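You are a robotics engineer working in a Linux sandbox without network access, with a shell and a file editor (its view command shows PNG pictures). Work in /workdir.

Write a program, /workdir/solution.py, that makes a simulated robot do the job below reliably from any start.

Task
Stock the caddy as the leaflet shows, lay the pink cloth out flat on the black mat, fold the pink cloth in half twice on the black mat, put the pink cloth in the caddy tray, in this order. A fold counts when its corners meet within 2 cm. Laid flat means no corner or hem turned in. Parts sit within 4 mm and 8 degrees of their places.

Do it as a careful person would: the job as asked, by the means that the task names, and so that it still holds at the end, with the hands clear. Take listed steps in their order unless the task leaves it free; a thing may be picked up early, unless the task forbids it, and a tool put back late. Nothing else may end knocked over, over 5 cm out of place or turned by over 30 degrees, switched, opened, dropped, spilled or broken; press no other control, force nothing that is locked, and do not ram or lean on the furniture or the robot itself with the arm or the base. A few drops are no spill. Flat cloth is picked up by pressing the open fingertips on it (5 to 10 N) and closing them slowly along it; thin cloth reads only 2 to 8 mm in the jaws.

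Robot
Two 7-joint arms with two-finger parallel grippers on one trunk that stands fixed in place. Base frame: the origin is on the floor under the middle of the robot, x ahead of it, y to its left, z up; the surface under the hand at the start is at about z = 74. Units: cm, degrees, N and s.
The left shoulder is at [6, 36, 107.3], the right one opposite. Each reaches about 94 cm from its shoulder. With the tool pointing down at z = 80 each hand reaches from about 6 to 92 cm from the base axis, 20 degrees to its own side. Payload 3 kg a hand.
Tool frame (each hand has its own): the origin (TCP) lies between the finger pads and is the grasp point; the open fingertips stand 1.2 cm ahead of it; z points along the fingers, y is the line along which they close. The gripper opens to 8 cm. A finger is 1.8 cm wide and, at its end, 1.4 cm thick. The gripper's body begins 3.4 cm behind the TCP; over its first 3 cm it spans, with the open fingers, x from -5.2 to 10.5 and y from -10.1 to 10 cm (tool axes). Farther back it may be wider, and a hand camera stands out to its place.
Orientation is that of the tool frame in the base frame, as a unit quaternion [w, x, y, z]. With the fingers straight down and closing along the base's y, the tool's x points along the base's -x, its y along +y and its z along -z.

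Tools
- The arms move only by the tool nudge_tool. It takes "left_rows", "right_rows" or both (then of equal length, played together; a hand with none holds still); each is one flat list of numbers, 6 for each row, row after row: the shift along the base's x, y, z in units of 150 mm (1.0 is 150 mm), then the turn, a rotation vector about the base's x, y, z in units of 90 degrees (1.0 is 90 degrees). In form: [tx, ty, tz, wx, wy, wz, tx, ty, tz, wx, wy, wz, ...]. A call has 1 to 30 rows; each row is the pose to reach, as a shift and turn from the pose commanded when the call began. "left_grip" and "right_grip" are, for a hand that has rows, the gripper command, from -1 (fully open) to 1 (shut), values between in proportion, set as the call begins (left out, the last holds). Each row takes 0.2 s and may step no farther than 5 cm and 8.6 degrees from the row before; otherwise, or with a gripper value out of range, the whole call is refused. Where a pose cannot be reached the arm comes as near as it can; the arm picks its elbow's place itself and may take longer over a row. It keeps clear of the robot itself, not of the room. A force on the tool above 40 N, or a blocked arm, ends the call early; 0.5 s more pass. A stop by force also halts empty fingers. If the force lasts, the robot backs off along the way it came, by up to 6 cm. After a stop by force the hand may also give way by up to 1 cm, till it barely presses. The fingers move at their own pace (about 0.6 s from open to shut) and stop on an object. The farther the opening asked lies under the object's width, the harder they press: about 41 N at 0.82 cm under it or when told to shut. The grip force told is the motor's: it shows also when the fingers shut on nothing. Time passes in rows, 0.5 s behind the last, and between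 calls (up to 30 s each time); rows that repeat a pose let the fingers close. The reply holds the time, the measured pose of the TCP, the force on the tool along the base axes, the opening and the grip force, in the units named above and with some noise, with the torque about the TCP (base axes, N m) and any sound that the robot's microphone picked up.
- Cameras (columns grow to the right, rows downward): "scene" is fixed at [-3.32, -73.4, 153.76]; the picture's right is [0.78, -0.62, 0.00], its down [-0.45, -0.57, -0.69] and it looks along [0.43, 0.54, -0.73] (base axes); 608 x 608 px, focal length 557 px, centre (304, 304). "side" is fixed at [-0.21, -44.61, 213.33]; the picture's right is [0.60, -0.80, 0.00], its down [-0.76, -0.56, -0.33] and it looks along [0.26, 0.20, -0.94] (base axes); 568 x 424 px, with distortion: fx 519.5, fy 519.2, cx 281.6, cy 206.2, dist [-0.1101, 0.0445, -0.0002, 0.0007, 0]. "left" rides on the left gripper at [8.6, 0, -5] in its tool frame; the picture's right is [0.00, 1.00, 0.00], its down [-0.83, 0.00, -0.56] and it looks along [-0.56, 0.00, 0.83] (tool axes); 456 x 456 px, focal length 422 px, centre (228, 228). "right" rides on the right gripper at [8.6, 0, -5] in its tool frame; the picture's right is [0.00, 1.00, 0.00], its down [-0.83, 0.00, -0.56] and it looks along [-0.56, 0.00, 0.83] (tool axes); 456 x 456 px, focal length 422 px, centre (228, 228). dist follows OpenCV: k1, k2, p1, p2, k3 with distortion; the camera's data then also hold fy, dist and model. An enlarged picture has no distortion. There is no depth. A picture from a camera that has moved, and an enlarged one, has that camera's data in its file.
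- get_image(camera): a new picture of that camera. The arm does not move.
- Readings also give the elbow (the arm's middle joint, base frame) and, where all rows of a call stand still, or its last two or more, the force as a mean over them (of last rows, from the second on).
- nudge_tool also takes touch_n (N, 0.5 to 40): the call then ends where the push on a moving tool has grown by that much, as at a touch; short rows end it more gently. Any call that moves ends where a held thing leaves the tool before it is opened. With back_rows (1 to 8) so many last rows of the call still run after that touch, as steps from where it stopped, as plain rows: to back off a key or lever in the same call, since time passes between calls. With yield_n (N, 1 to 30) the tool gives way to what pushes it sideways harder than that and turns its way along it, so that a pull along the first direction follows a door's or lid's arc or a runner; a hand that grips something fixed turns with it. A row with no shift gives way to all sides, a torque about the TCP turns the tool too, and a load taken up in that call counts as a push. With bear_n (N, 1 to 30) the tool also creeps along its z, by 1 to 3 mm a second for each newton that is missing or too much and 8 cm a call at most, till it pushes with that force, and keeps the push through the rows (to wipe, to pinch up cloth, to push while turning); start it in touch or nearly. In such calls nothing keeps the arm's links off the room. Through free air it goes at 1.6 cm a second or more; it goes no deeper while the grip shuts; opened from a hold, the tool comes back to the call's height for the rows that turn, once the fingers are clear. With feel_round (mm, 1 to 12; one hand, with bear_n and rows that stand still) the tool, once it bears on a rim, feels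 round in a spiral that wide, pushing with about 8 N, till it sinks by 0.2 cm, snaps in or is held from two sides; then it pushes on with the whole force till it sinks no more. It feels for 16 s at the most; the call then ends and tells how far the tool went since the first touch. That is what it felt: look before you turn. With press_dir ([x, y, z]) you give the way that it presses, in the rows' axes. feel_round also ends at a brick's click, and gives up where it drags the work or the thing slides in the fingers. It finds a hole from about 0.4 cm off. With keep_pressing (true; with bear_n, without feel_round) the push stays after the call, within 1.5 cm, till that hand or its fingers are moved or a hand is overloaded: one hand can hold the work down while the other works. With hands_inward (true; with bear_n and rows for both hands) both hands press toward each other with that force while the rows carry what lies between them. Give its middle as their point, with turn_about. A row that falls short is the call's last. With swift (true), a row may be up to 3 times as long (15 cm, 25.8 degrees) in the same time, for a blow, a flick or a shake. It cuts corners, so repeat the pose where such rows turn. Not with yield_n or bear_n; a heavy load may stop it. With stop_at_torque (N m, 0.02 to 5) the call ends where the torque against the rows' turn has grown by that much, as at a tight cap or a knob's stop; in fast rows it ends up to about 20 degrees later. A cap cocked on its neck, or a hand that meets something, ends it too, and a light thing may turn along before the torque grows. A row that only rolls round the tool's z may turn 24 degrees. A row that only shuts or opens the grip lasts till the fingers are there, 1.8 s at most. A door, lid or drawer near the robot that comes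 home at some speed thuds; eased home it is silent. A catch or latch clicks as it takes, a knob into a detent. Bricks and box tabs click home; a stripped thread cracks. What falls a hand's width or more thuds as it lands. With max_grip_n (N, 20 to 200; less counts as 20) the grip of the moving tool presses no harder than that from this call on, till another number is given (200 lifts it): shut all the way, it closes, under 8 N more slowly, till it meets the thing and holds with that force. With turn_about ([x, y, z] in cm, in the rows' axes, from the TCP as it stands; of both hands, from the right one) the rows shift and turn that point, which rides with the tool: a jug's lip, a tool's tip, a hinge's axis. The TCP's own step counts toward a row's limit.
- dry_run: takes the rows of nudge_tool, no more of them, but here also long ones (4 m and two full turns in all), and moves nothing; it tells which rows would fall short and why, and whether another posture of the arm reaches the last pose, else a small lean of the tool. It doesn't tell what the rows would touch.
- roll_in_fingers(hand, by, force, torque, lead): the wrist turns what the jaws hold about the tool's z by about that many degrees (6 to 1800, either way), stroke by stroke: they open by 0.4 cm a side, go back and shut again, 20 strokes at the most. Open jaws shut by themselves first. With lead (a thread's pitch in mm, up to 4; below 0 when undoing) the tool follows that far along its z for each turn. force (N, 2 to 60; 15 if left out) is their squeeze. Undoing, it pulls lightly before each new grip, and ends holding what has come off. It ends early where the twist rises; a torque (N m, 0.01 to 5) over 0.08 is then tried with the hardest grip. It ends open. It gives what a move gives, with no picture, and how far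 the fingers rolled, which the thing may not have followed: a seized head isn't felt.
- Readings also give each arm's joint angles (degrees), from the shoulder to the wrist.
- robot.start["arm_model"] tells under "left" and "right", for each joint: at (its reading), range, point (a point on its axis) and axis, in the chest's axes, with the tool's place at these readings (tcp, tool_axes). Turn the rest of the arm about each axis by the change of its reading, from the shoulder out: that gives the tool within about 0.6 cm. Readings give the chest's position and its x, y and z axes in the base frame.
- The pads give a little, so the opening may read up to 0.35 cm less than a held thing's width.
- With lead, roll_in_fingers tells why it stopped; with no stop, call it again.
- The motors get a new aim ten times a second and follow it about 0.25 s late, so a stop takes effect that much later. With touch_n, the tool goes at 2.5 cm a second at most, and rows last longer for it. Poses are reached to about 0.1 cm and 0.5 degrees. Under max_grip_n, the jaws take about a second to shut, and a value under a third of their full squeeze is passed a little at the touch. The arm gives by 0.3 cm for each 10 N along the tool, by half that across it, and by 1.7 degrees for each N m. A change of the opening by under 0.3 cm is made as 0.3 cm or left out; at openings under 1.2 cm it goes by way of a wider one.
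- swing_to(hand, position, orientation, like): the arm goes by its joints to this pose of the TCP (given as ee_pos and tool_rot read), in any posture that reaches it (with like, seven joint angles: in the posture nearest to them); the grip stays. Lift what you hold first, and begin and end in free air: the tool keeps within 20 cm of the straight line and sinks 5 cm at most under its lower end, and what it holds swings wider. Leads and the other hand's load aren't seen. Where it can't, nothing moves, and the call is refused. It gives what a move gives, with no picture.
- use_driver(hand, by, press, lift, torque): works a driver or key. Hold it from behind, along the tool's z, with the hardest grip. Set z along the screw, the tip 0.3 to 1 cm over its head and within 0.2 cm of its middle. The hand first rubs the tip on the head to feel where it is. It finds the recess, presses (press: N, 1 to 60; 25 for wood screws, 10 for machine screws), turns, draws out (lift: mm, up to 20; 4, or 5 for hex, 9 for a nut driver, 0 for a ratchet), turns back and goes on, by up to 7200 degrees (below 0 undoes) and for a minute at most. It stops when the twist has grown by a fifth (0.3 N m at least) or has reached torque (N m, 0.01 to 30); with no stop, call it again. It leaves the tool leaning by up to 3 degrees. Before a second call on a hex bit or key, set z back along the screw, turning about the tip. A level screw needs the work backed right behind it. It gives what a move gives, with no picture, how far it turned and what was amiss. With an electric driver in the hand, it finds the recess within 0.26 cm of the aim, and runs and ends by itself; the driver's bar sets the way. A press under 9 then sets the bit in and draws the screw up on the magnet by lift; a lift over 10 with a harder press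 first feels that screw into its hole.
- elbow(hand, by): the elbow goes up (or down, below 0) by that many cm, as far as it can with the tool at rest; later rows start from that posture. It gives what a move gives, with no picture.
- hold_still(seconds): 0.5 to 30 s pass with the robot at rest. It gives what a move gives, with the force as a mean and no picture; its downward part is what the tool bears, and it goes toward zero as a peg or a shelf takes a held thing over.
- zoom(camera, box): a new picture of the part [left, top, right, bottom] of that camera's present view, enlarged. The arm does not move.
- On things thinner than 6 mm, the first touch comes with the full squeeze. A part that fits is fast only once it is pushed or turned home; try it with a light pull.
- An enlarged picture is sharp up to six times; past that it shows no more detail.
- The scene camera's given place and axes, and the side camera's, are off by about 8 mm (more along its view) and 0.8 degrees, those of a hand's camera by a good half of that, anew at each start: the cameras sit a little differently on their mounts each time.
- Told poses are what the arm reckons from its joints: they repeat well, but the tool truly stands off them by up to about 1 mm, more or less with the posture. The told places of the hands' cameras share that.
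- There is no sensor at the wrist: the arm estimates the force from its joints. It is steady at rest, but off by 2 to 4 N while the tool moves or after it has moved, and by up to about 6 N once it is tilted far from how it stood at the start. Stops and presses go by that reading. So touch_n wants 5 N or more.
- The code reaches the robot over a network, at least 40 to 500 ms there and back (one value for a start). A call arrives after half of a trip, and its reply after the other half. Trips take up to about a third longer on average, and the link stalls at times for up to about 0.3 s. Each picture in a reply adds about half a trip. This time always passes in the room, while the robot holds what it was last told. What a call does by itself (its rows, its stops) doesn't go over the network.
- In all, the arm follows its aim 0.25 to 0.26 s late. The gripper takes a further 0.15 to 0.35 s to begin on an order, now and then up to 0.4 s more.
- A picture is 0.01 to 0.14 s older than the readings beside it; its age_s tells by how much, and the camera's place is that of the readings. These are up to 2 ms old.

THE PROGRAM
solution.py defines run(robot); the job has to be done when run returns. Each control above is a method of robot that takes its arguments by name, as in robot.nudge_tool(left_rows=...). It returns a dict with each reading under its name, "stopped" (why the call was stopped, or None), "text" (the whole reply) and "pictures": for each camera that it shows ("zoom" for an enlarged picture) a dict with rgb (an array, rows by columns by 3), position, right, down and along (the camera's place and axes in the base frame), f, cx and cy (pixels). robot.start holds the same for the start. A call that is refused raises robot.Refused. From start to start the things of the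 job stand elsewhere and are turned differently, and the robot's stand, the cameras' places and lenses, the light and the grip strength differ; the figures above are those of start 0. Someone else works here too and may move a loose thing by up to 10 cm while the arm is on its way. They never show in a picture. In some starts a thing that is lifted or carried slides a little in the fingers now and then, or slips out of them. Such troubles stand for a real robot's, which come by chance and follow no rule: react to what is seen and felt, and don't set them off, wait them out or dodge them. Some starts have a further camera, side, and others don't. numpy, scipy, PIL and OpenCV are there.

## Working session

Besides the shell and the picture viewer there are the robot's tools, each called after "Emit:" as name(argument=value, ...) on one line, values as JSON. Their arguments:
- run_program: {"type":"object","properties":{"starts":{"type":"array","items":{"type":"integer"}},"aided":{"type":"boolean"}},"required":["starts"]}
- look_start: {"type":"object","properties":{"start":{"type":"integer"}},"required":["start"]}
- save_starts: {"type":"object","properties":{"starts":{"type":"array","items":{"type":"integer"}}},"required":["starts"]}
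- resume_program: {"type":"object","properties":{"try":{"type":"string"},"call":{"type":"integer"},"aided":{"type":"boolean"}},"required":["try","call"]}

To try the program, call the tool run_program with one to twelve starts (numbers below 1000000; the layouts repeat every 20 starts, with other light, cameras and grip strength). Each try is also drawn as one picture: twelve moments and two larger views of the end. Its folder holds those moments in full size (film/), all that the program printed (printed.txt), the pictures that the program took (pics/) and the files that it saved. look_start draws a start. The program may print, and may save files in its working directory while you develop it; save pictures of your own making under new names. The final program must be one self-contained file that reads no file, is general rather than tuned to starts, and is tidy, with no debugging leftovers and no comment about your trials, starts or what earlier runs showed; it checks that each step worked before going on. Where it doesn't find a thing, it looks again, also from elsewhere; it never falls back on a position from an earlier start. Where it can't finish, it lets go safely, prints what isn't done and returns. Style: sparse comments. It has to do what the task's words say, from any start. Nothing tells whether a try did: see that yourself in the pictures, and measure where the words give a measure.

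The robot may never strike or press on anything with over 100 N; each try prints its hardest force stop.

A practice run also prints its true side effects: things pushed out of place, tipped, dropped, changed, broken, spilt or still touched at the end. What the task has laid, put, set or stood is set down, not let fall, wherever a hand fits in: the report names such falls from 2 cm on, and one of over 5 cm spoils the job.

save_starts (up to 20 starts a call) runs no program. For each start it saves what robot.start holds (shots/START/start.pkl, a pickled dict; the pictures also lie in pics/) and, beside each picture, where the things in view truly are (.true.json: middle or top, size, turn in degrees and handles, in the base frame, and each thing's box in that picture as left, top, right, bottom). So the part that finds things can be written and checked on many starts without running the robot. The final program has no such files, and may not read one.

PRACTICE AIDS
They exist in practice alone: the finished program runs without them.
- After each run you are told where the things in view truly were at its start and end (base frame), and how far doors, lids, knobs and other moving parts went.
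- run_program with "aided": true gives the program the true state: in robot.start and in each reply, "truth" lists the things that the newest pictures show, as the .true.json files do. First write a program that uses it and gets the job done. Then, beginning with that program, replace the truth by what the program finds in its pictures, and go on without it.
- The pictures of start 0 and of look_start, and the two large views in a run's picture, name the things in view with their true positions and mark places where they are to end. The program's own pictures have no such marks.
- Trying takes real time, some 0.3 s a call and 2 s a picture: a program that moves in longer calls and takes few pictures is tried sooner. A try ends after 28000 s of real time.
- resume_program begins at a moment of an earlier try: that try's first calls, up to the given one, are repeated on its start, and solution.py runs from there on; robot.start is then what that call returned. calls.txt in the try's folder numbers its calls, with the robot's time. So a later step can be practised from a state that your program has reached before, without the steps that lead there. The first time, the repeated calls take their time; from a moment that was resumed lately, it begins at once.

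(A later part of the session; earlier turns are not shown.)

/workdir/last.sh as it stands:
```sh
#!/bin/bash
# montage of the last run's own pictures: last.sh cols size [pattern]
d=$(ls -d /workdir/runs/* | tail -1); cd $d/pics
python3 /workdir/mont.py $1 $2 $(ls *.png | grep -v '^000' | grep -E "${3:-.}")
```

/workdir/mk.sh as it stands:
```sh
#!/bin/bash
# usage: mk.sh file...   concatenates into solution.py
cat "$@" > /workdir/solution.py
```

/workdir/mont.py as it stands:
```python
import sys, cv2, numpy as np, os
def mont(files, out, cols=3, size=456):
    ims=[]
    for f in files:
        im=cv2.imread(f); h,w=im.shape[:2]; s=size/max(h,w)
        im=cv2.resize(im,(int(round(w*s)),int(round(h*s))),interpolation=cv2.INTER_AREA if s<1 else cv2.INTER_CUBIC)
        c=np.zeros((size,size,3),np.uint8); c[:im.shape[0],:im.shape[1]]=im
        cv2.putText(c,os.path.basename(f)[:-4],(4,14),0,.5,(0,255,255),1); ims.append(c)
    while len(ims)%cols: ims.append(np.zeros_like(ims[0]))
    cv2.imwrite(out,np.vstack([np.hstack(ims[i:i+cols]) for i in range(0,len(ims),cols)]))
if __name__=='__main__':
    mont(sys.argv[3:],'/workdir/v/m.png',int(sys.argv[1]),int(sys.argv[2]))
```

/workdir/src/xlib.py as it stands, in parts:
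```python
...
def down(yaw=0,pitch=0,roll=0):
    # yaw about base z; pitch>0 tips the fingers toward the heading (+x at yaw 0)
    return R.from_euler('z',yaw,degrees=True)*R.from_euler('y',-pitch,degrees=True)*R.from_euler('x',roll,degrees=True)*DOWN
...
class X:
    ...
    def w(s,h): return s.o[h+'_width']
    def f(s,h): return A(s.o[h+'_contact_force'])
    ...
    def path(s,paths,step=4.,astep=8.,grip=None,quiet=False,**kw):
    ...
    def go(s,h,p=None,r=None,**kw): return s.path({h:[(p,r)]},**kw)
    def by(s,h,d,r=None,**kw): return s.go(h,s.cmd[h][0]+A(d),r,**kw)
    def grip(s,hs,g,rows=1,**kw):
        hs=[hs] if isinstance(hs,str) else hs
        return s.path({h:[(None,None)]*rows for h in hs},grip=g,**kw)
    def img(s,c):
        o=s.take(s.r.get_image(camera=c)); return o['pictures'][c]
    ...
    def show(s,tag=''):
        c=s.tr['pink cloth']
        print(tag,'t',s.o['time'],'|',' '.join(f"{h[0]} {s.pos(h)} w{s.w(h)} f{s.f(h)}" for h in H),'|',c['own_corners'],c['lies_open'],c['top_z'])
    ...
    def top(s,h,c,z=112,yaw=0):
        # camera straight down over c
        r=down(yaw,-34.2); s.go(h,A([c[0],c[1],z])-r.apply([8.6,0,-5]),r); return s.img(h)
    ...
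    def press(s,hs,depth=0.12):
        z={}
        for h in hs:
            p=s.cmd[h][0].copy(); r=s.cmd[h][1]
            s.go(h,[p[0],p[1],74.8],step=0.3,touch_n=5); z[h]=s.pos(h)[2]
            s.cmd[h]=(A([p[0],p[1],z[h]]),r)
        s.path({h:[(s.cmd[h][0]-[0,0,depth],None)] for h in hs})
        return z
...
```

View /workdir/v/m.png

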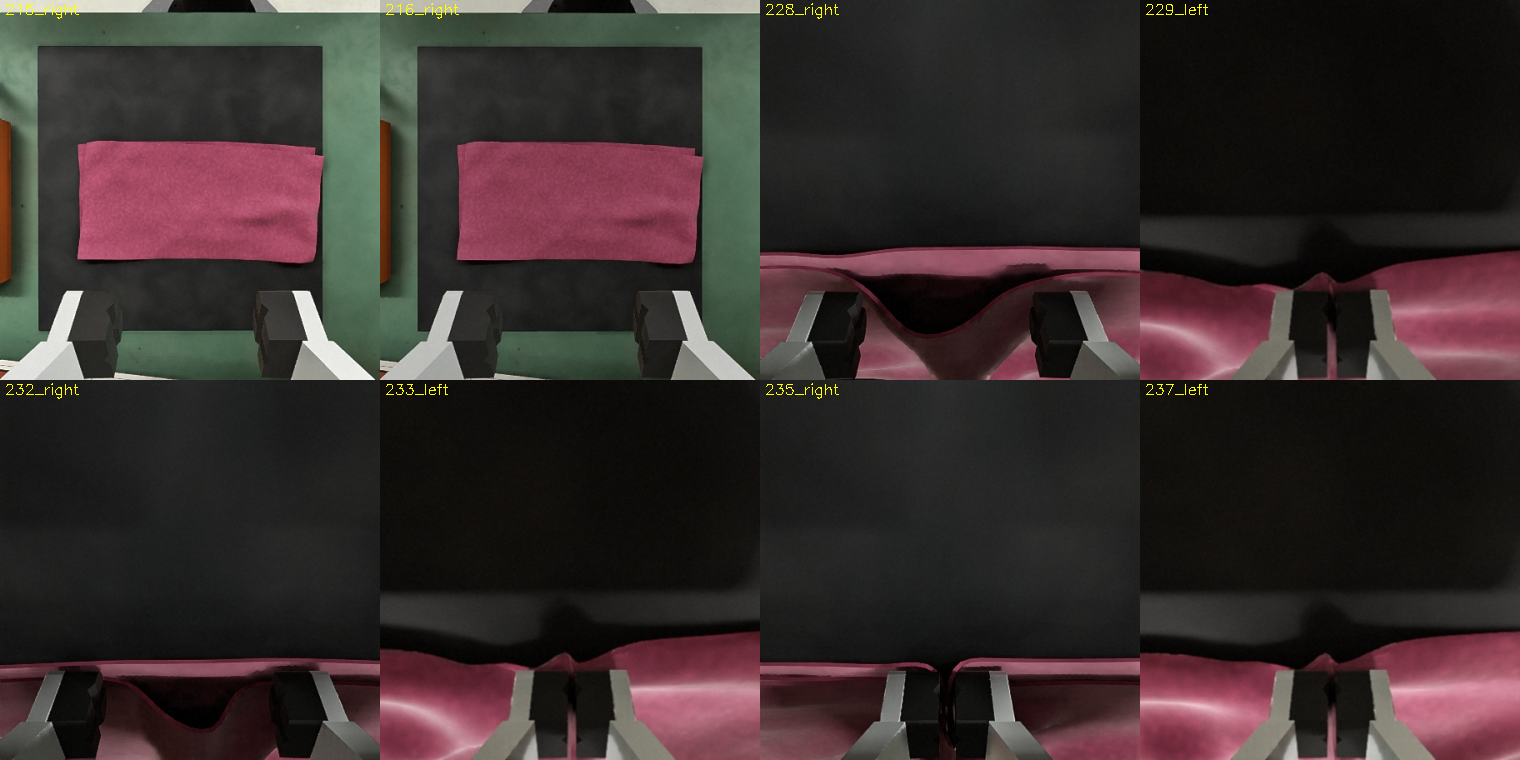

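```bash
cd /workdir && cat > src/e.py <<'EOF'
def run(robot):
    x=X(robot)
    def see(t=''): x.img('right'); x.img('left'); x.show(t)
    x.by('right',[0,0,0.8])
    for dz in (7,10):
        x.path({h:[(x.cmd[h][0]+[0,0,dz],None)] for h in H},step=2); see()
    x.img('scene')
    xs={h:x.cmd[h][0][0] for h in H}
    def P(L,**k): x.path({h:[([xs[h],a,b],None) for a,b in L] for h in H},**k)
    P([(1,93),(1,90),(-4,85),(-10,79.5),(-14,77.5),(-15.5,76.9)],step=1.5); see()
    x.grip(H,4,rows=2); see()
    x.path({h:[(x.cmd[h][0]+[0,0,15],None)] for h in H}); x.go('left',[55,20,100],down(-90)); x.go('left',[45,35,105],down(0)); x.top('right',[48,-7],z=108); x.show()
EOF
./mk.sh src/xlib.py src/e.py
```

```text
(no output)
```

Emit:
resume_program(try="038_start0", call=195, aided=true)

```text
start 0: the program ran to its end; ended at 365 s after 19 calls; force stops 0; side effects: none; picture: runs/039_start0/film.png
truly, at the start (base frame, cm): spray bottle middle [41.8, -59.6, 79.7], turned 163.0 degrees; glue stick middle [34.1, -53.5, 78.6], turned 84.0 degrees; oil dropper middle [36.2, -37.7, 78.4], turned -85.0 degrees; tube of nozzle needles middle [34.7, -31.7, 78.3], turned -90.0 degrees; pink cloth middle [56.8, 28.4, 76.0], its own corners [[45.3, 24.0, 74.1], [56.9, 26.7, 74.1], [64.9, 39.3, 74.1], [56.2, 21.8, 74.1]], 25% lying open; black mat top [48.2, -8.0, 74.3], turned -90.0 degrees; caddy tray top [49.7, -44.5, 74.7], turned -90.0 degrees; leaflet middle [81.2, -15.0, 87.3], turned -97.0 degrees; cleaning caddy middle [49.7, -41.8, 75.6], turned -90.0 degrees
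truly, at the end (base frame, cm): spray bottle middle [41.8, -59.6, 79.7], turned 163.0 degrees; glue stick middle [34.1, -53.5, 78.6], turned 84.0 degrees; oil dropper middle [36.2, -37.7, 78.4], turned -85.0 degrees; tube of nozzle needles middle [34.7, -31.7, 78.3], turned -90.0 degrees; pink cloth middle [49.3, -9.8, 74.9], its own corners [[42.9, -2.7, 74.4], [41.5, -2.5, 74.4], [42.3, -2.8, 75.1], [42.7, -6.8, 74.4]], 27% lying open; black mat top [48.2, -8.0, 74.3], turned -90.0 degrees; caddy tray top [49.7, -44.5, 74.7], turned -90.0 degrees; leaflet middle [81.2, -15.0, 87.3], turned -97.0 degrees; cleaning caddy middle [49.7, -41.8, 75.6], turned -90.0 degrees
 t 341.6 | l [55.9  -5.58 83.5 ] w0.22 f[ 0.5 -2.3 -1.2] r [42.8  -5.63 83.41] w0.26 f[ 1.4  0.6 -2.1] | [[42.2, -15.5, 74.4], [41.6, 3.9, 74.4], [42.6, 3.7, 74.7], [42.3, -13.8, 74.8]] 0.35 84.3
 t 344.3 | l [55.96 -5.59 93.5 ] w0.22 f[-0.8 -2.8  0.2] r [42.77 -5.53 93.49] w0.26 f[ 0.8 -0.2 -0.5] | [[42.7, -5.9, 78.7], [42.7, -5.7, 78.8], [43.3, -2.5, 80.3], [42.4, -7.7, 81.3]] 0.09 94.3
 t 350.7 | l [ 56.03 -15.56  76.88] w0.3 f[-1.5  0.5  1.7] r [ 42.78 -15.65  76.77] w0.26 f[1.3 1.2 2.1] | [[42.9, -2.8, 74.4], [41.5, -2.5, 74.4], [42.3, -2.8, 75.0], [42.8, -6.8, 74.4]] 0.25 77.6
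 t 352.9 | l [ 55.97 -15.61  76.79] w4.0 f[-0.3 -1.3 -1.1] r [ 42.77 -15.63  76.77] w3.96 f[0.9 0.8 2.1] | [[42.9, -2.7, 74.4], [41.5, -2.5, 74.4], [42.3, -2.8, 75.1], [42.7, -6.8, 74.4]] 0.27 76.8
 t 364.1 | l [ 45.02  34.95 104.9 ] w4.0 f[-0.5 -2.5 -1. ] r [52.2  -7.19 98.91] w3.96 f[-2.  -0.3 -0.6] | [[42.9, -2.7, 74.4], [41.5, -2.5, 74.4], [42.3, -2.8, 75.1], [42.7, -6.8, 74.4]] 0.27 76.6
```

```bash
cd /workdir && ./last.sh 4 340 '_(left|right|scene)'; tail -1 runs/039*/calls.txt
```

```text
214 364.4 s get_image
```

View /workdir/v/m.png

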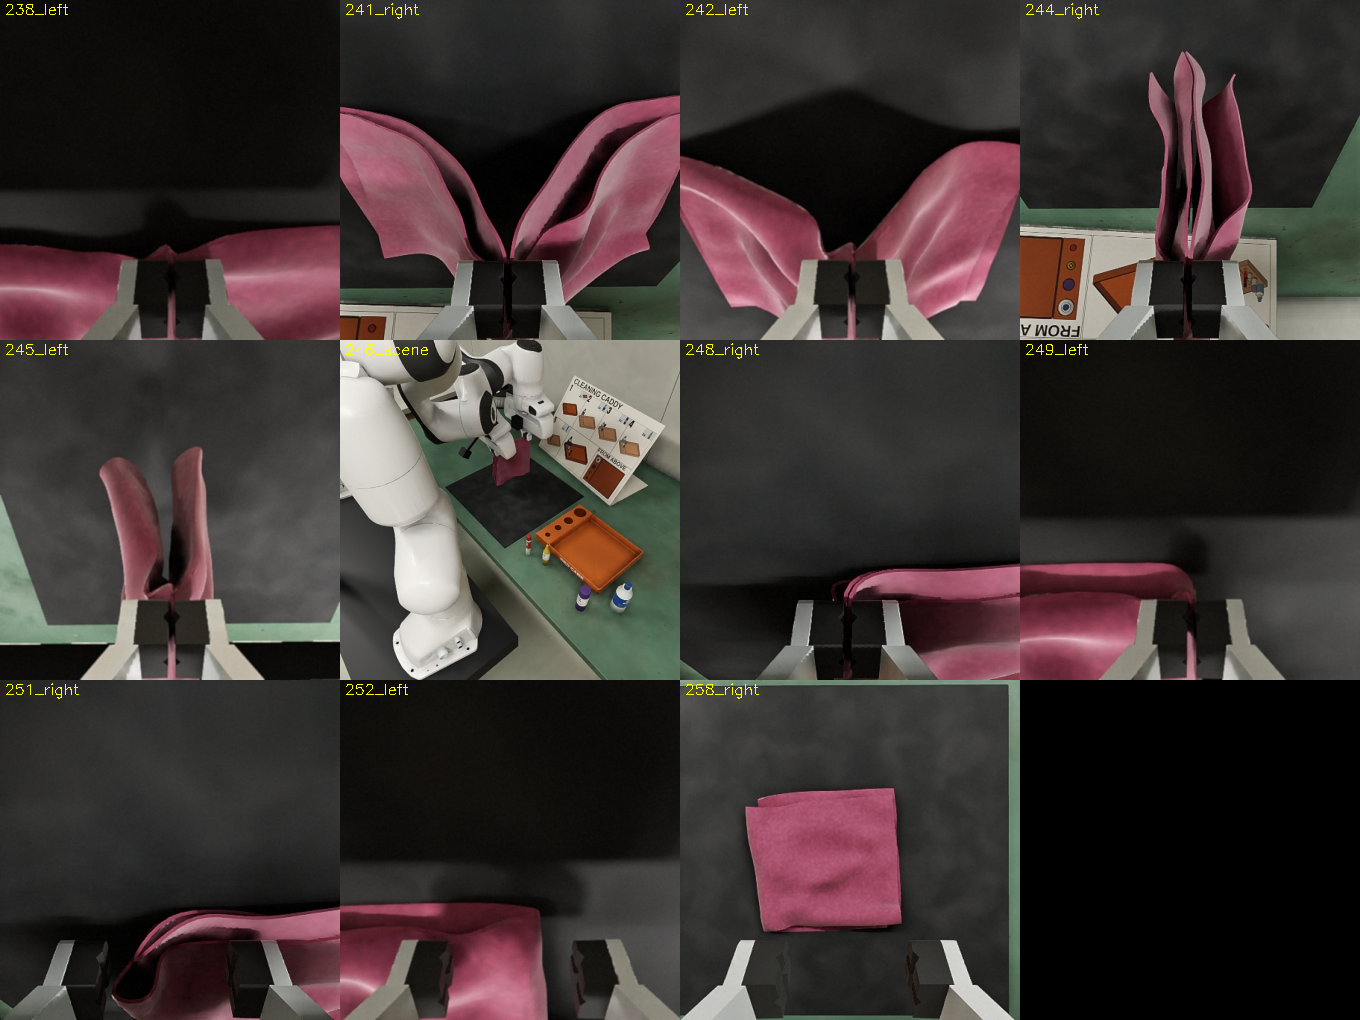

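```bash
cd /workdir
cat > src/e.py <<'EOF'
def run(robot):
    x=X(robot); h='right'
    x.img(h)
    def see(t=''): x.img('right'); x.show(t)
    r=down(0,0,0)
    r=down(0,0,2)
    print(r.apply([0,3,0]))
    op=5.; ye=-17.6; y=ye-0.8+op/2
    x.go(h,[49.3,y,90],r,grip=op); x.go(h,[49.3,y,77.2]); see()
    print(x.press([h],0.12)); see()
    for g in (4.3,3.6,2.9,2.2,1.5):
        x.by(h,[0,0.35,0],grip=g); print(x.w(h),x.f(h))
        if g in (3.6,2.2): see()
    x.by(h,[0,0.35,0],grip=0); x.grip(h,0,rows=2); see()
    x.by(h,[0,3,6],step=1.5); x.by(h,[0,4,12],step=2); see(); x.img('scene')
    x.go(h,[49.7,-37,102],r); x.img('scene')
    x.path({h:[([49.7,a,b],None) for a,b in [(-36,91),(-37.5,88),(-42,83),(-46,79.5),(-49,78),(-50,77.3)]]},step=1.5); see()
    x.grip(h,3,rows=2); see()
    x.by(h,[0,0,15]); x.top(h,[49.7,-44.5],z=108); x.show()
EOF
./mk.sh src/xlib.py src/e.py
```

```text
(no output)
```

Emit:
resume_program(try="039_start0", call=214, aided=true)

```text
start 0: the program ran to its end; ended at 401 s after 30 calls; force stops 0; side effects: none; picture: runs/040_start0/film.png
truly, at the start (base frame, cm): spray bottle middle [41.8, -59.6, 79.7], turned 163.0 degrees; glue stick middle [34.1, -53.5, 78.6], turned 84.0 degrees; oil dropper middle [36.2, -37.7, 78.4], turned -85.0 degrees; tube of nozzle needles middle [34.7, -31.7, 78.3], turned -90.0 degrees; pink cloth middle [56.8, 28.4, 76.0], its own corners [[45.3, 24.0, 74.1], [56.9, 26.7, 74.1], [64.9, 39.3, 74.1], [56.2, 21.8, 74.1]], 25% lying open; black mat top [48.2, -8.0, 74.3], turned -90.0 degrees; caddy tray top [49.7, -44.5, 74.7], turned -90.0 degrees; leaflet middle [81.2, -15.0, 87.3], turned -97.0 degrees; cleaning caddy middle [49.7, -41.8, 75.6], turned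 -90.0 degrees
truly, at the end (base frame, cm): spray bottle middle [41.8, -59.6, 79.7], turned 163.0 degrees; glue stick middle [34.1, -53.5, 78.6], turned 84.0 degrees; oil dropper middle [36.2, -37.7, 78.4], turned -85.0 degrees; tube of nozzle needles middle [34.7, -31.7, 78.3], turned -90.0 degrees; pink cloth middle [49.3, -45.4, 75.8], its own corners [[42.5, -38.8, 74.8], [41.7, -37.6, 74.8], [42.8, -38.1, 75.7], [44.0, -42.0, 74.8]], 25% lying open; black mat top [48.2, -8.0, 74.3], turned -90.0 degrees; caddy tray top [49.7, -44.5, 74.7], turned -90.0 degrees; cleaning caddy middle [49.7, -41.8, 75.6], turned -90.0 degrees; test cube middle [87.1, -56.7, 75.5], turned -81.0 degrees; leaflet middle [81.2, -15.0, 87.3], turned -97.0 degrees
[0.  3.  0.1]
 t 368.1 | l [ 45.03  34.95 104.9 ] w4.0 f[-0.3 -1.6 -0.5] r [ 49.33 -15.86  77.26] w4.96 f[-0.6 -0.5  0.3] | [[42.9, -2.7, 74.4], [41.5, -2.5, 74.4], [42.3, -2.8, 75.1], [42.7, -6.8, 74.4]] 0.27 76.6
{'right': np.float64(75.75)}
 t 371.5 | l [ 45.04  34.95 104.89] w4.0 f[-0.5 -1.9 -0.8] r [ 49.34 -15.84  75.74] w4.96 f[-0.5 -1.4  2.9] | [[42.9, -2.7, 74.4], [41.5, -2.5, 74.4], [42.4, -2.8, 75.1], [42.7, -6.8, 74.4]] 0.27 76.6
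4.25 [-1.2 -1.8  3.5]
3.44 [ 0.7 -0.8  2.3]
 t 374.7 | l [ 45.05  34.95 104.89] w4.0 f[-0.4 -2.  -0.8] r [ 49.4  -15.1   75.76] w3.44 f[ 0.7 -0.8  2.3] | [[42.9, -2.8, 74.4], [41.5, -2.5, 74.4], [42.4, -2.7, 75.1], [42.7, -6.8, 74.4]] 0.27 76.8
2.85 [-1.2 -0.9  4. ]
2.11 [-2.  -2.6  5. ]
 t 377.9 | l [ 45.04  34.95 104.9 ] w4.0 f[-0.4 -2.  -0.7] r [ 49.45 -14.55  75.77] w2.11 f[-2.  -2.6  5. ] | [[42.9, -2.8, 74.4], [41.5, -2.5, 74.4], [42.4, -2.7, 75.1], [42.7, -6.8, 74.4]] 0.25 77.1
1.55 [ 0.3 -3.4  5.8]
 t 382.2 | l [ 45.04  34.95 104.89] w4.0 f[-0.4 -1.7 -1. ] r [ 49.47 -13.67  75.81] w0.33 f[ 0.7 -0.4  4.6] | [[42.8, -2.7, 74.4], [41.5, -2.4, 74.4], [42.5, -2.5, 75.3], [42.7, -6.8, 74.4]] 0.24 77.7
 t 386.3 | l [ 45.07  34.95 104.88] w4.0 f[-0.7 -1.9 -1. ] r [49.28 -6.78 93.55] w0.33 f[ 1.4  0.2 -0.6] | [[43.2, -8.5, 80.2], [41.6, -6.6, 79.9], [42.8, -4.9, 80.9], [45.2, -10.0, 81.4]] 0.09 95.1
 t 395.4 | l [ 45.04  34.97 104.89] w4.0 f[-0.8 -2.3 -0.8] r [ 49.73 -49.94  77.29] w0.33 f[0.8 0.2 0. ] | [[42.6, -38.9, 74.8], [41.8, -37.7, 74.8], [42.9, -38.3, 75.7], [44.0, -42.1, 74.8]] 0.23 78.9
 t 397.0 | l [ 45.05  34.95 104.89] w4.0 f[-0.8 -2.4 -1. ] r [ 49.72 -49.93  77.27] w3.03 f[-0.2 -0.6 -0.4] | [[42.5, -38.8, 74.8], [41.7, -37.6, 74.8], [42.8, -38.1, 75.8], [44.0, -42.0, 74.8]] 0.25 78.9
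 t 400.7 | l [ 45.05  34.96 104.88] w4.0 f[-1.1 -0.9 -2.3] r [ 53.99 -44.46  98.96] w3.03 f[-0.6 -0.6  0.2] | [[42.5, -38.8, 74.8], [41.7, -37.6, 74.8], [42.8, -38.1, 75.7], [44.0, -42.0, 74.8]] 0.25 79.0
```

```bash
cd /workdir && ./last.sh 4 340 '_(left|right|scene)'; tail -1 runs/040*/calls.txt
```

```text
244 401.0 s get_image
```

View /workdir/v/m.png

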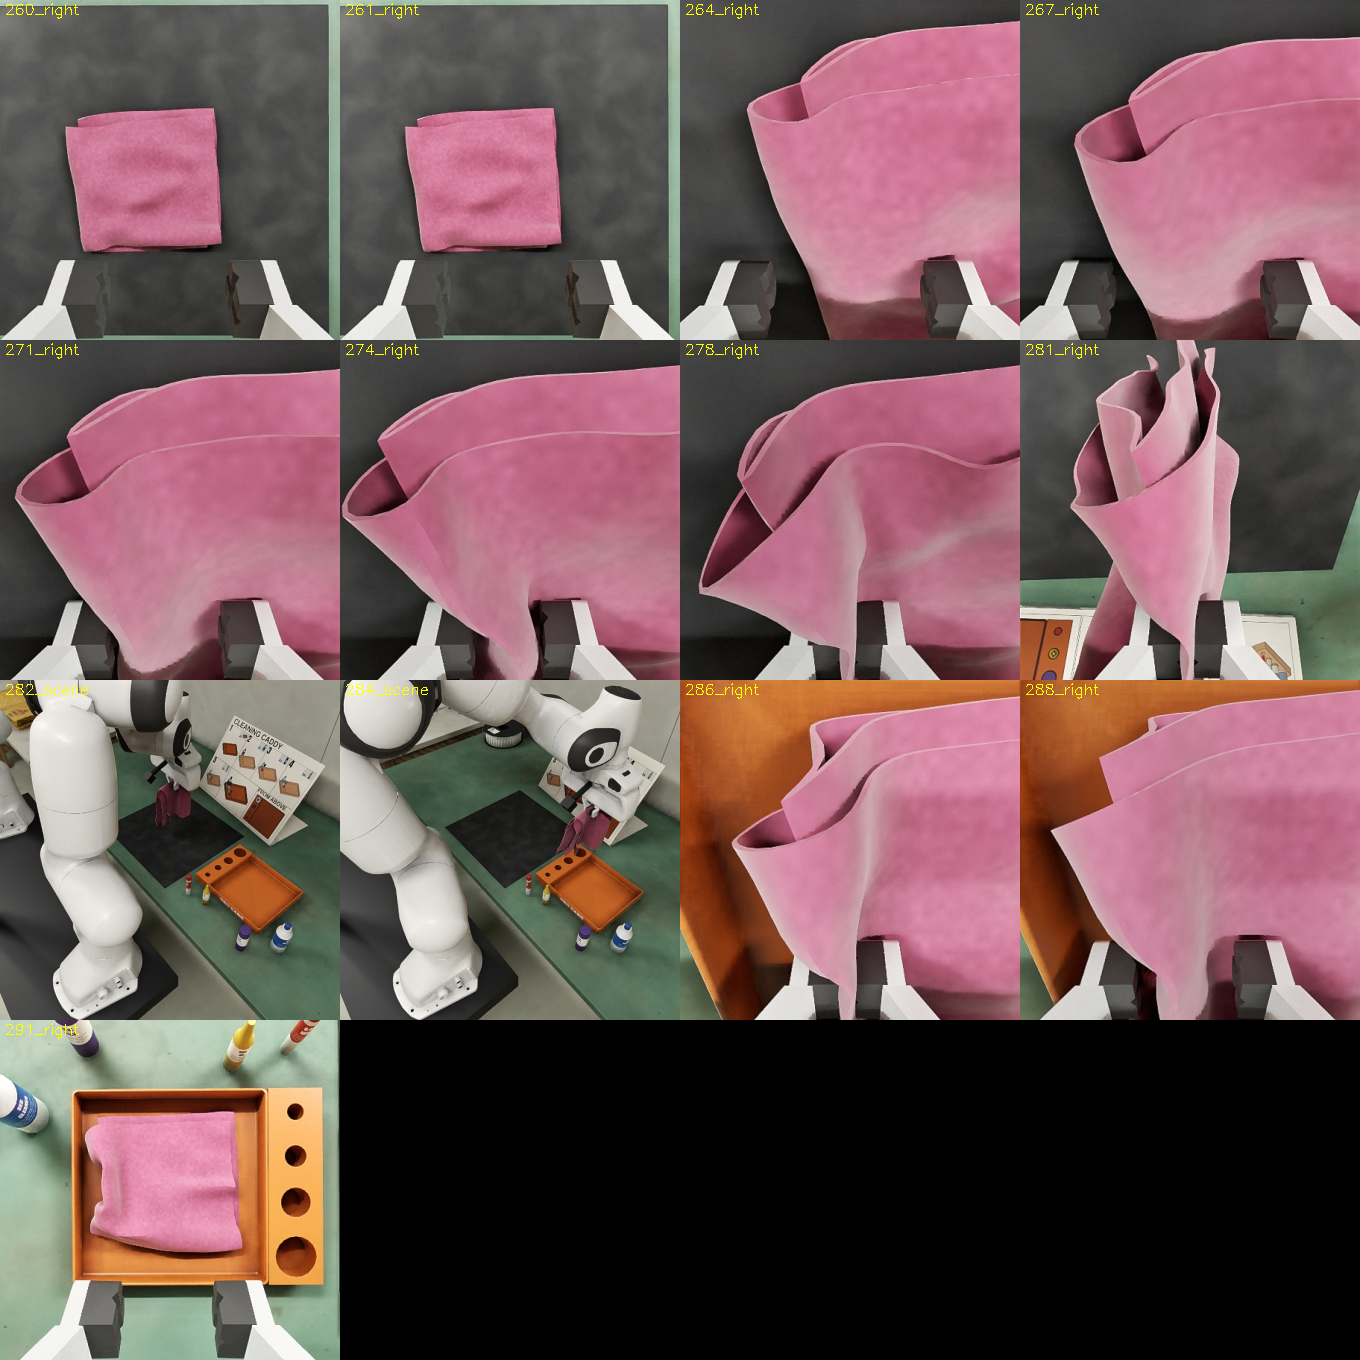

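```bash
cd /workdir && cat src/xlib.py && cat mk.sh last.sh && ls . shots runs | head -120
```

```text
import numpy as np, time, pickle
from scipy.spatial.transform import Rotation as R, Slerp
np.set_printoptions(precision=2,suppress=True,linewidth=200)
A=np.array
def rot(q): return R.from_quat([q[1],q[2],q[3],q[0]])
DOWN=rot([0,0,1,0])
def down(yaw=0,pitch=0,roll=0):
    # yaw about base z; pitch>0 tips the fingers toward the heading (+x at yaw 0)
    return R.from_euler('z',yaw,degrees=True)*R.from_euler('y',-pitch,degrees=True)*R.from_euler('x',roll,degrees=True)*DOWN
def unit(v): v=A(v,float); return v/np.linalg.norm(v)
def ang(v): return np.degrees(np.arctan2(v[1],v[0]))
def wrap(a,m=360): return (a+m/2)%m-m/2
H=('left','right')
class X:
    def __init__(s,robot):
        s.r=robot; s.o=robot.start; s.cmd={}; s.n=0
        if 'left_ee_pos' not in s.o: s.o=robot.hold_still(seconds=0.5)
        for h in H: s.sync(h)
        s.tr={t['name']:t for t in robot.start.get('truth',[])}
    def pos(s,h): return A(s.o[h+'_ee_pos'],float)
    def ori(s,h): return rot(s.o[h+'_tool_rot'])
    def w(s,h): return s.o[h+'_width']
    def f(s,h): return A(s.o[h+'_contact_force'])
    def sync(s,h): s.cmd[h]=(s.pos(h),s.ori(h))
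    def take(s,o):
        if 'left_ee_pos' in o: s.o=o
        for t in o.get('truth',[]): s.tr[t['name']]=t
        return o
    def path(s,paths,step=4.,astep=8.,grip=None,quiet=False,**kw):
        n=len(next(iter(paths.values()))); pts={h:[] for h in paths}
        cur={h:s.cmd[h] for h in paths}
        for i in range(n):
            nxt={h:(cur[h][0] if paths[h][i][0] is None else A(paths[h][i][0],float),cur[h][1] if paths[h][i][1] is None else paths[h][i][1]) for h in paths}
            k=1
            for h in paths:
                k=max(k,int(np.ceil(np.linalg.norm(nxt[h][0]-cur[h][0])/step-1e-6)),int(np.ceil(np.degrees((nxt[h][1]*cur[h][1].inv()).magnitude())/astep-1e-6)))
            for h in paths:
                w=(nxt[h][1]*cur[h][1].inv()).as_rotvec()
                for j in range(1,k+1): pts[h].append((cur[h][0]+(nxt[h][0]-cur[h][0])*j/k,R.from_rotvec(w*j/k)*cur[h][1]))
            cur=nxt
        N=len(next(iter(pts.values()))); i=0
        while i<N:
            j=i+1
            while j<N and j-i<30 and all((pts[h][j][1]*s.cmd[h][1].inv()).magnitude()<2.9 for h in paths): j+=1
            a=dict(kw)
            for h in paths:
                p0,r0=s.cmd[h]
                a[h+'_rows']=[float(x) for p,r in pts[h][i:j] for x in list((p-p0)/15)+list((r*r0.inv()).as_rotvec(degrees=True)/90)]
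                if grip is not None and i==0:
                    g=grip[h] if isinstance(grip,dict) else grip
                    a[h+'_grip']=float(np.clip(1-g/4,-1,1))
            o=s.take(s.r.nudge_tool(**a))
            for h in paths:
                s.cmd[h]=pts[h][j-1]
                e=np.linalg.norm(s.pos(h)-s.cmd[h][0]); ea=np.degrees((s.ori(h)*s.cmd[h][1].inv()).magnitude())
                if o['stopped'] or 'bear_n' in kw or e>0.6 or ea>4:
                    if not o['stopped'] and 'bear_n' not in kw: print('  SHORT',h,round(e,2),round(ea,1),s.o[h+'_joint angles'],o['text'].split('time:')[0])
                    s.cmd[h]=(s.pos(h),s.cmd[h][1] if ea<3 else s.ori(h))
            if o['stopped']:
                if 'touch_n' not in kw: print('  STOP',o['stopped'])
                break
            i=j
        return o
    def go(s,h,p=None,r=None,**kw): return s.path({h:[(p,r)]},**kw)
    def by(s,h,d,r=None,**kw): return s.go(h,s.cmd[h][0]+A(d),r,**kw)
    def grip(s,hs,g,rows=1,**kw):
        hs=[hs] if isinstance(hs,str) else hs
        return s.path({h:[(None,None)]*rows for h in hs},grip=g,**kw)
    def img(s,c):
        o=s.take(s.r.get_image(camera=c)); return o['pictures'][c]
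    def wait(s,t=1): return s.take(s.r.hold_still(seconds=t))
    def corners(s): return A(s.tr['pink cloth']['own_corners'])
    def show(s,tag=''):
        c=s.tr['pink cloth']
        print(tag,'t',s.o['time'],'|',' '.join(f"{h[0]} {s.pos(h)} w{s.w(h)} f{s.f(h)}" for h in H),'|',c['own_corners'],c['lies_open'],c['top_z'])
    def pinch(s,h,p,r,opening=3.,force=7,slow=True,z0=77.):
        s.go(h,[p[0],p[1],max(z0+5,s.cmd[h][0][2])],r,grip=opening)
        s.go(h,[p[0],p[1],z0])
        s.go(h,[p[0],p[1],74.8],step=0.5,touch_n=5)
        s.grip(h,opening,rows=3,bear_n=force)
        print('   down',s.pos(h),s.f(h))
        if slow:
            for g in np.arange(opening-0.7,1.1,-0.7): s.grip(h,g,rows=1,bear_n=force)
        s.grip(h,0,rows=6,bear_n=force)
        print('   shut',s.pos(h),s.f(h),s.w(h))
    def top(s,h,c,z=112,yaw=0):
        # camera straight down over c
        r=down(yaw,-34.2); s.go(h,A([c[0],c[1],z])-r.apply([8.6,0,-5]),r); return s.img(h)
    def taut(s,c,z,d0,dmax,r=None,th=7):
        r=r or {h:down(0) for h in H}
        d=d0
        while True:
            s.path({'left':[([c[0],c[1]+d/2,z],r['left'])],'right':[([c[0],c[1]-d/2,z],r['right'])]},step=2)
            t=s.f('right')[1]-s.f('left')[1]; print('  d',d,'T',round(t,1))
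            if t>th or d>=dmax: return d
            d+=1
    def both(s,pl,pr,rl=None,rr=None,**kw): return s.path({'left':[(pl,rl)],'right':[(pr,rr)]},**kw)
    def pinch2(s,p,r,opening=5,force=7):
        s.path({h:[([p[h][0],p[h][1],max(84,s.cmd[h][0][2])],r[h]),([p[h][0],p[h][1],77],r[h])] for h in p},grip=opening)
        for h in p:
            s.go(h,[p[h][0],p[h][1],74.8],step=0.5,touch_n=5)
        s.grip(list(p),opening,rows=3,bear_n=force)
        s.grip(list(p),0,rows=6,bear_n=force)
        print('   shut',[(s.pos(h),s.f(h),s.w(h)) for h in p])
    def jt(s,tag=''):
        print(tag,s.o['time'],*[f"| {s.pos(h)} f{s.f(h)} w{s.w(h)} q{s.o[h+'_joint angles']} el{s.o[h+'_elbow']}" for h in H])
    def press(s,hs,depth=0.12):
        z={}
        for h in hs:
            p=s.cmd[h][0].copy(); r=s.cmd[h][1]
            s.go(h,[p[0],p[1],74.8],step=0.3,touch_n=5); z[h]=s.pos(h)[2]
            s.cmd[h]=(A([p[0],p[1],z[h]]),r)
        s.path({h:[(s.cmd[h][0]-[0,0,depth],None)] for h in hs})
        return z
    def jaws(s,hs,g):
        for t in range(4):
            o=s.grip(hs,g,rows=2)
            if not o['stopped']: break
            s.path({h:[(s.cmd[h][0]-[0,0,0.08],None)] for h in hs})
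    def pin(s,p,r,op=4.5,depth=0.12,tries=3):
        todo=list(p)
        s.path({h:[([p[h][0],p[h][1],max(82,s.cmd[h][0][2])],r[h]),([p[h][0],p[h][1],76.6],r[h])] for h in p},grip=op)
        for t in range(tries):
            z=s.press(todo,depth); s.jaws(todo,0)
            s.path({h:[(s.cmd[h][0]+[0,0,0.9],None)] for h in todo})
            print('   pin',t,z,[s.w(h) for h in todo])
            todo=[h for h in todo if s.w(h)<0.14]
            if not todo: return True
            s.grip(todo,op,rows=1)
        return False
    def drag(s,p,r,d,op=0):
        hs=list(p)
        s.path({h:[([p[h][0],p[h][1],max(82,s.cmd[h][0][2])],r[h]),([p[h][0],p[h][1],76.3],r[h])] for h in p},grip=op)
        s.press(hs,0.05)
        end={h:s.cmd[h][0]+[d[0],d[1],0] for h in hs}
        for t in range(4):
            o=s.path({h:[([end[h][0],end[h][1],s.cmd[h][0][2]],None)] for h in hs},step=0.6,bear_n=5)
            if not o['stopped']: break
        s.path({h:[(s.cmd[h][0]+[0,0,3],None)] for h in hs})
#!/bin/bash
# usage: mk.sh file...   concatenates into solution.py
cat "$@" > /workdir/solution.py
#!/bin/bash
# montage of the last run's own pictures: last.sh cols size [pattern]
d=$(ls -d /workdir/runs/* | tail -1); cd $d/pics
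python3 /workdir/mont.py $1 $2 $(ls *.png | grep -v '^000' | grep -E "${3:-.}")
.:
last.sh
mk.sh
mont.py
pics
runs
shots
solution.py
src
start0
v

runs:
003_start0
004_start0
005_start0
006_start0
007_start0
008_start0
009_start0
010_start0
011_start0
012_start0
013_start0
014_start0
015_start0
016_start0
017_start0
018_start0
019_start0
020_start0
021_start0
022_start0
023_start0
024_start0
025_start0
026_start0
027_start0
028_start0
029_start0
030_start0
031_start0
032_start0
033_start0
034_start0
035_start0
036_start0
037_start0
038_start0
039_start0
040_start0

shots:
0
1
10
107
11
12
13
14
15
16
17
18
19
2
20
21
22
23
24
25
26
27
28
29
3
30
31
32
33
34
35
4
47
5
6
67
7
8
87
9
```

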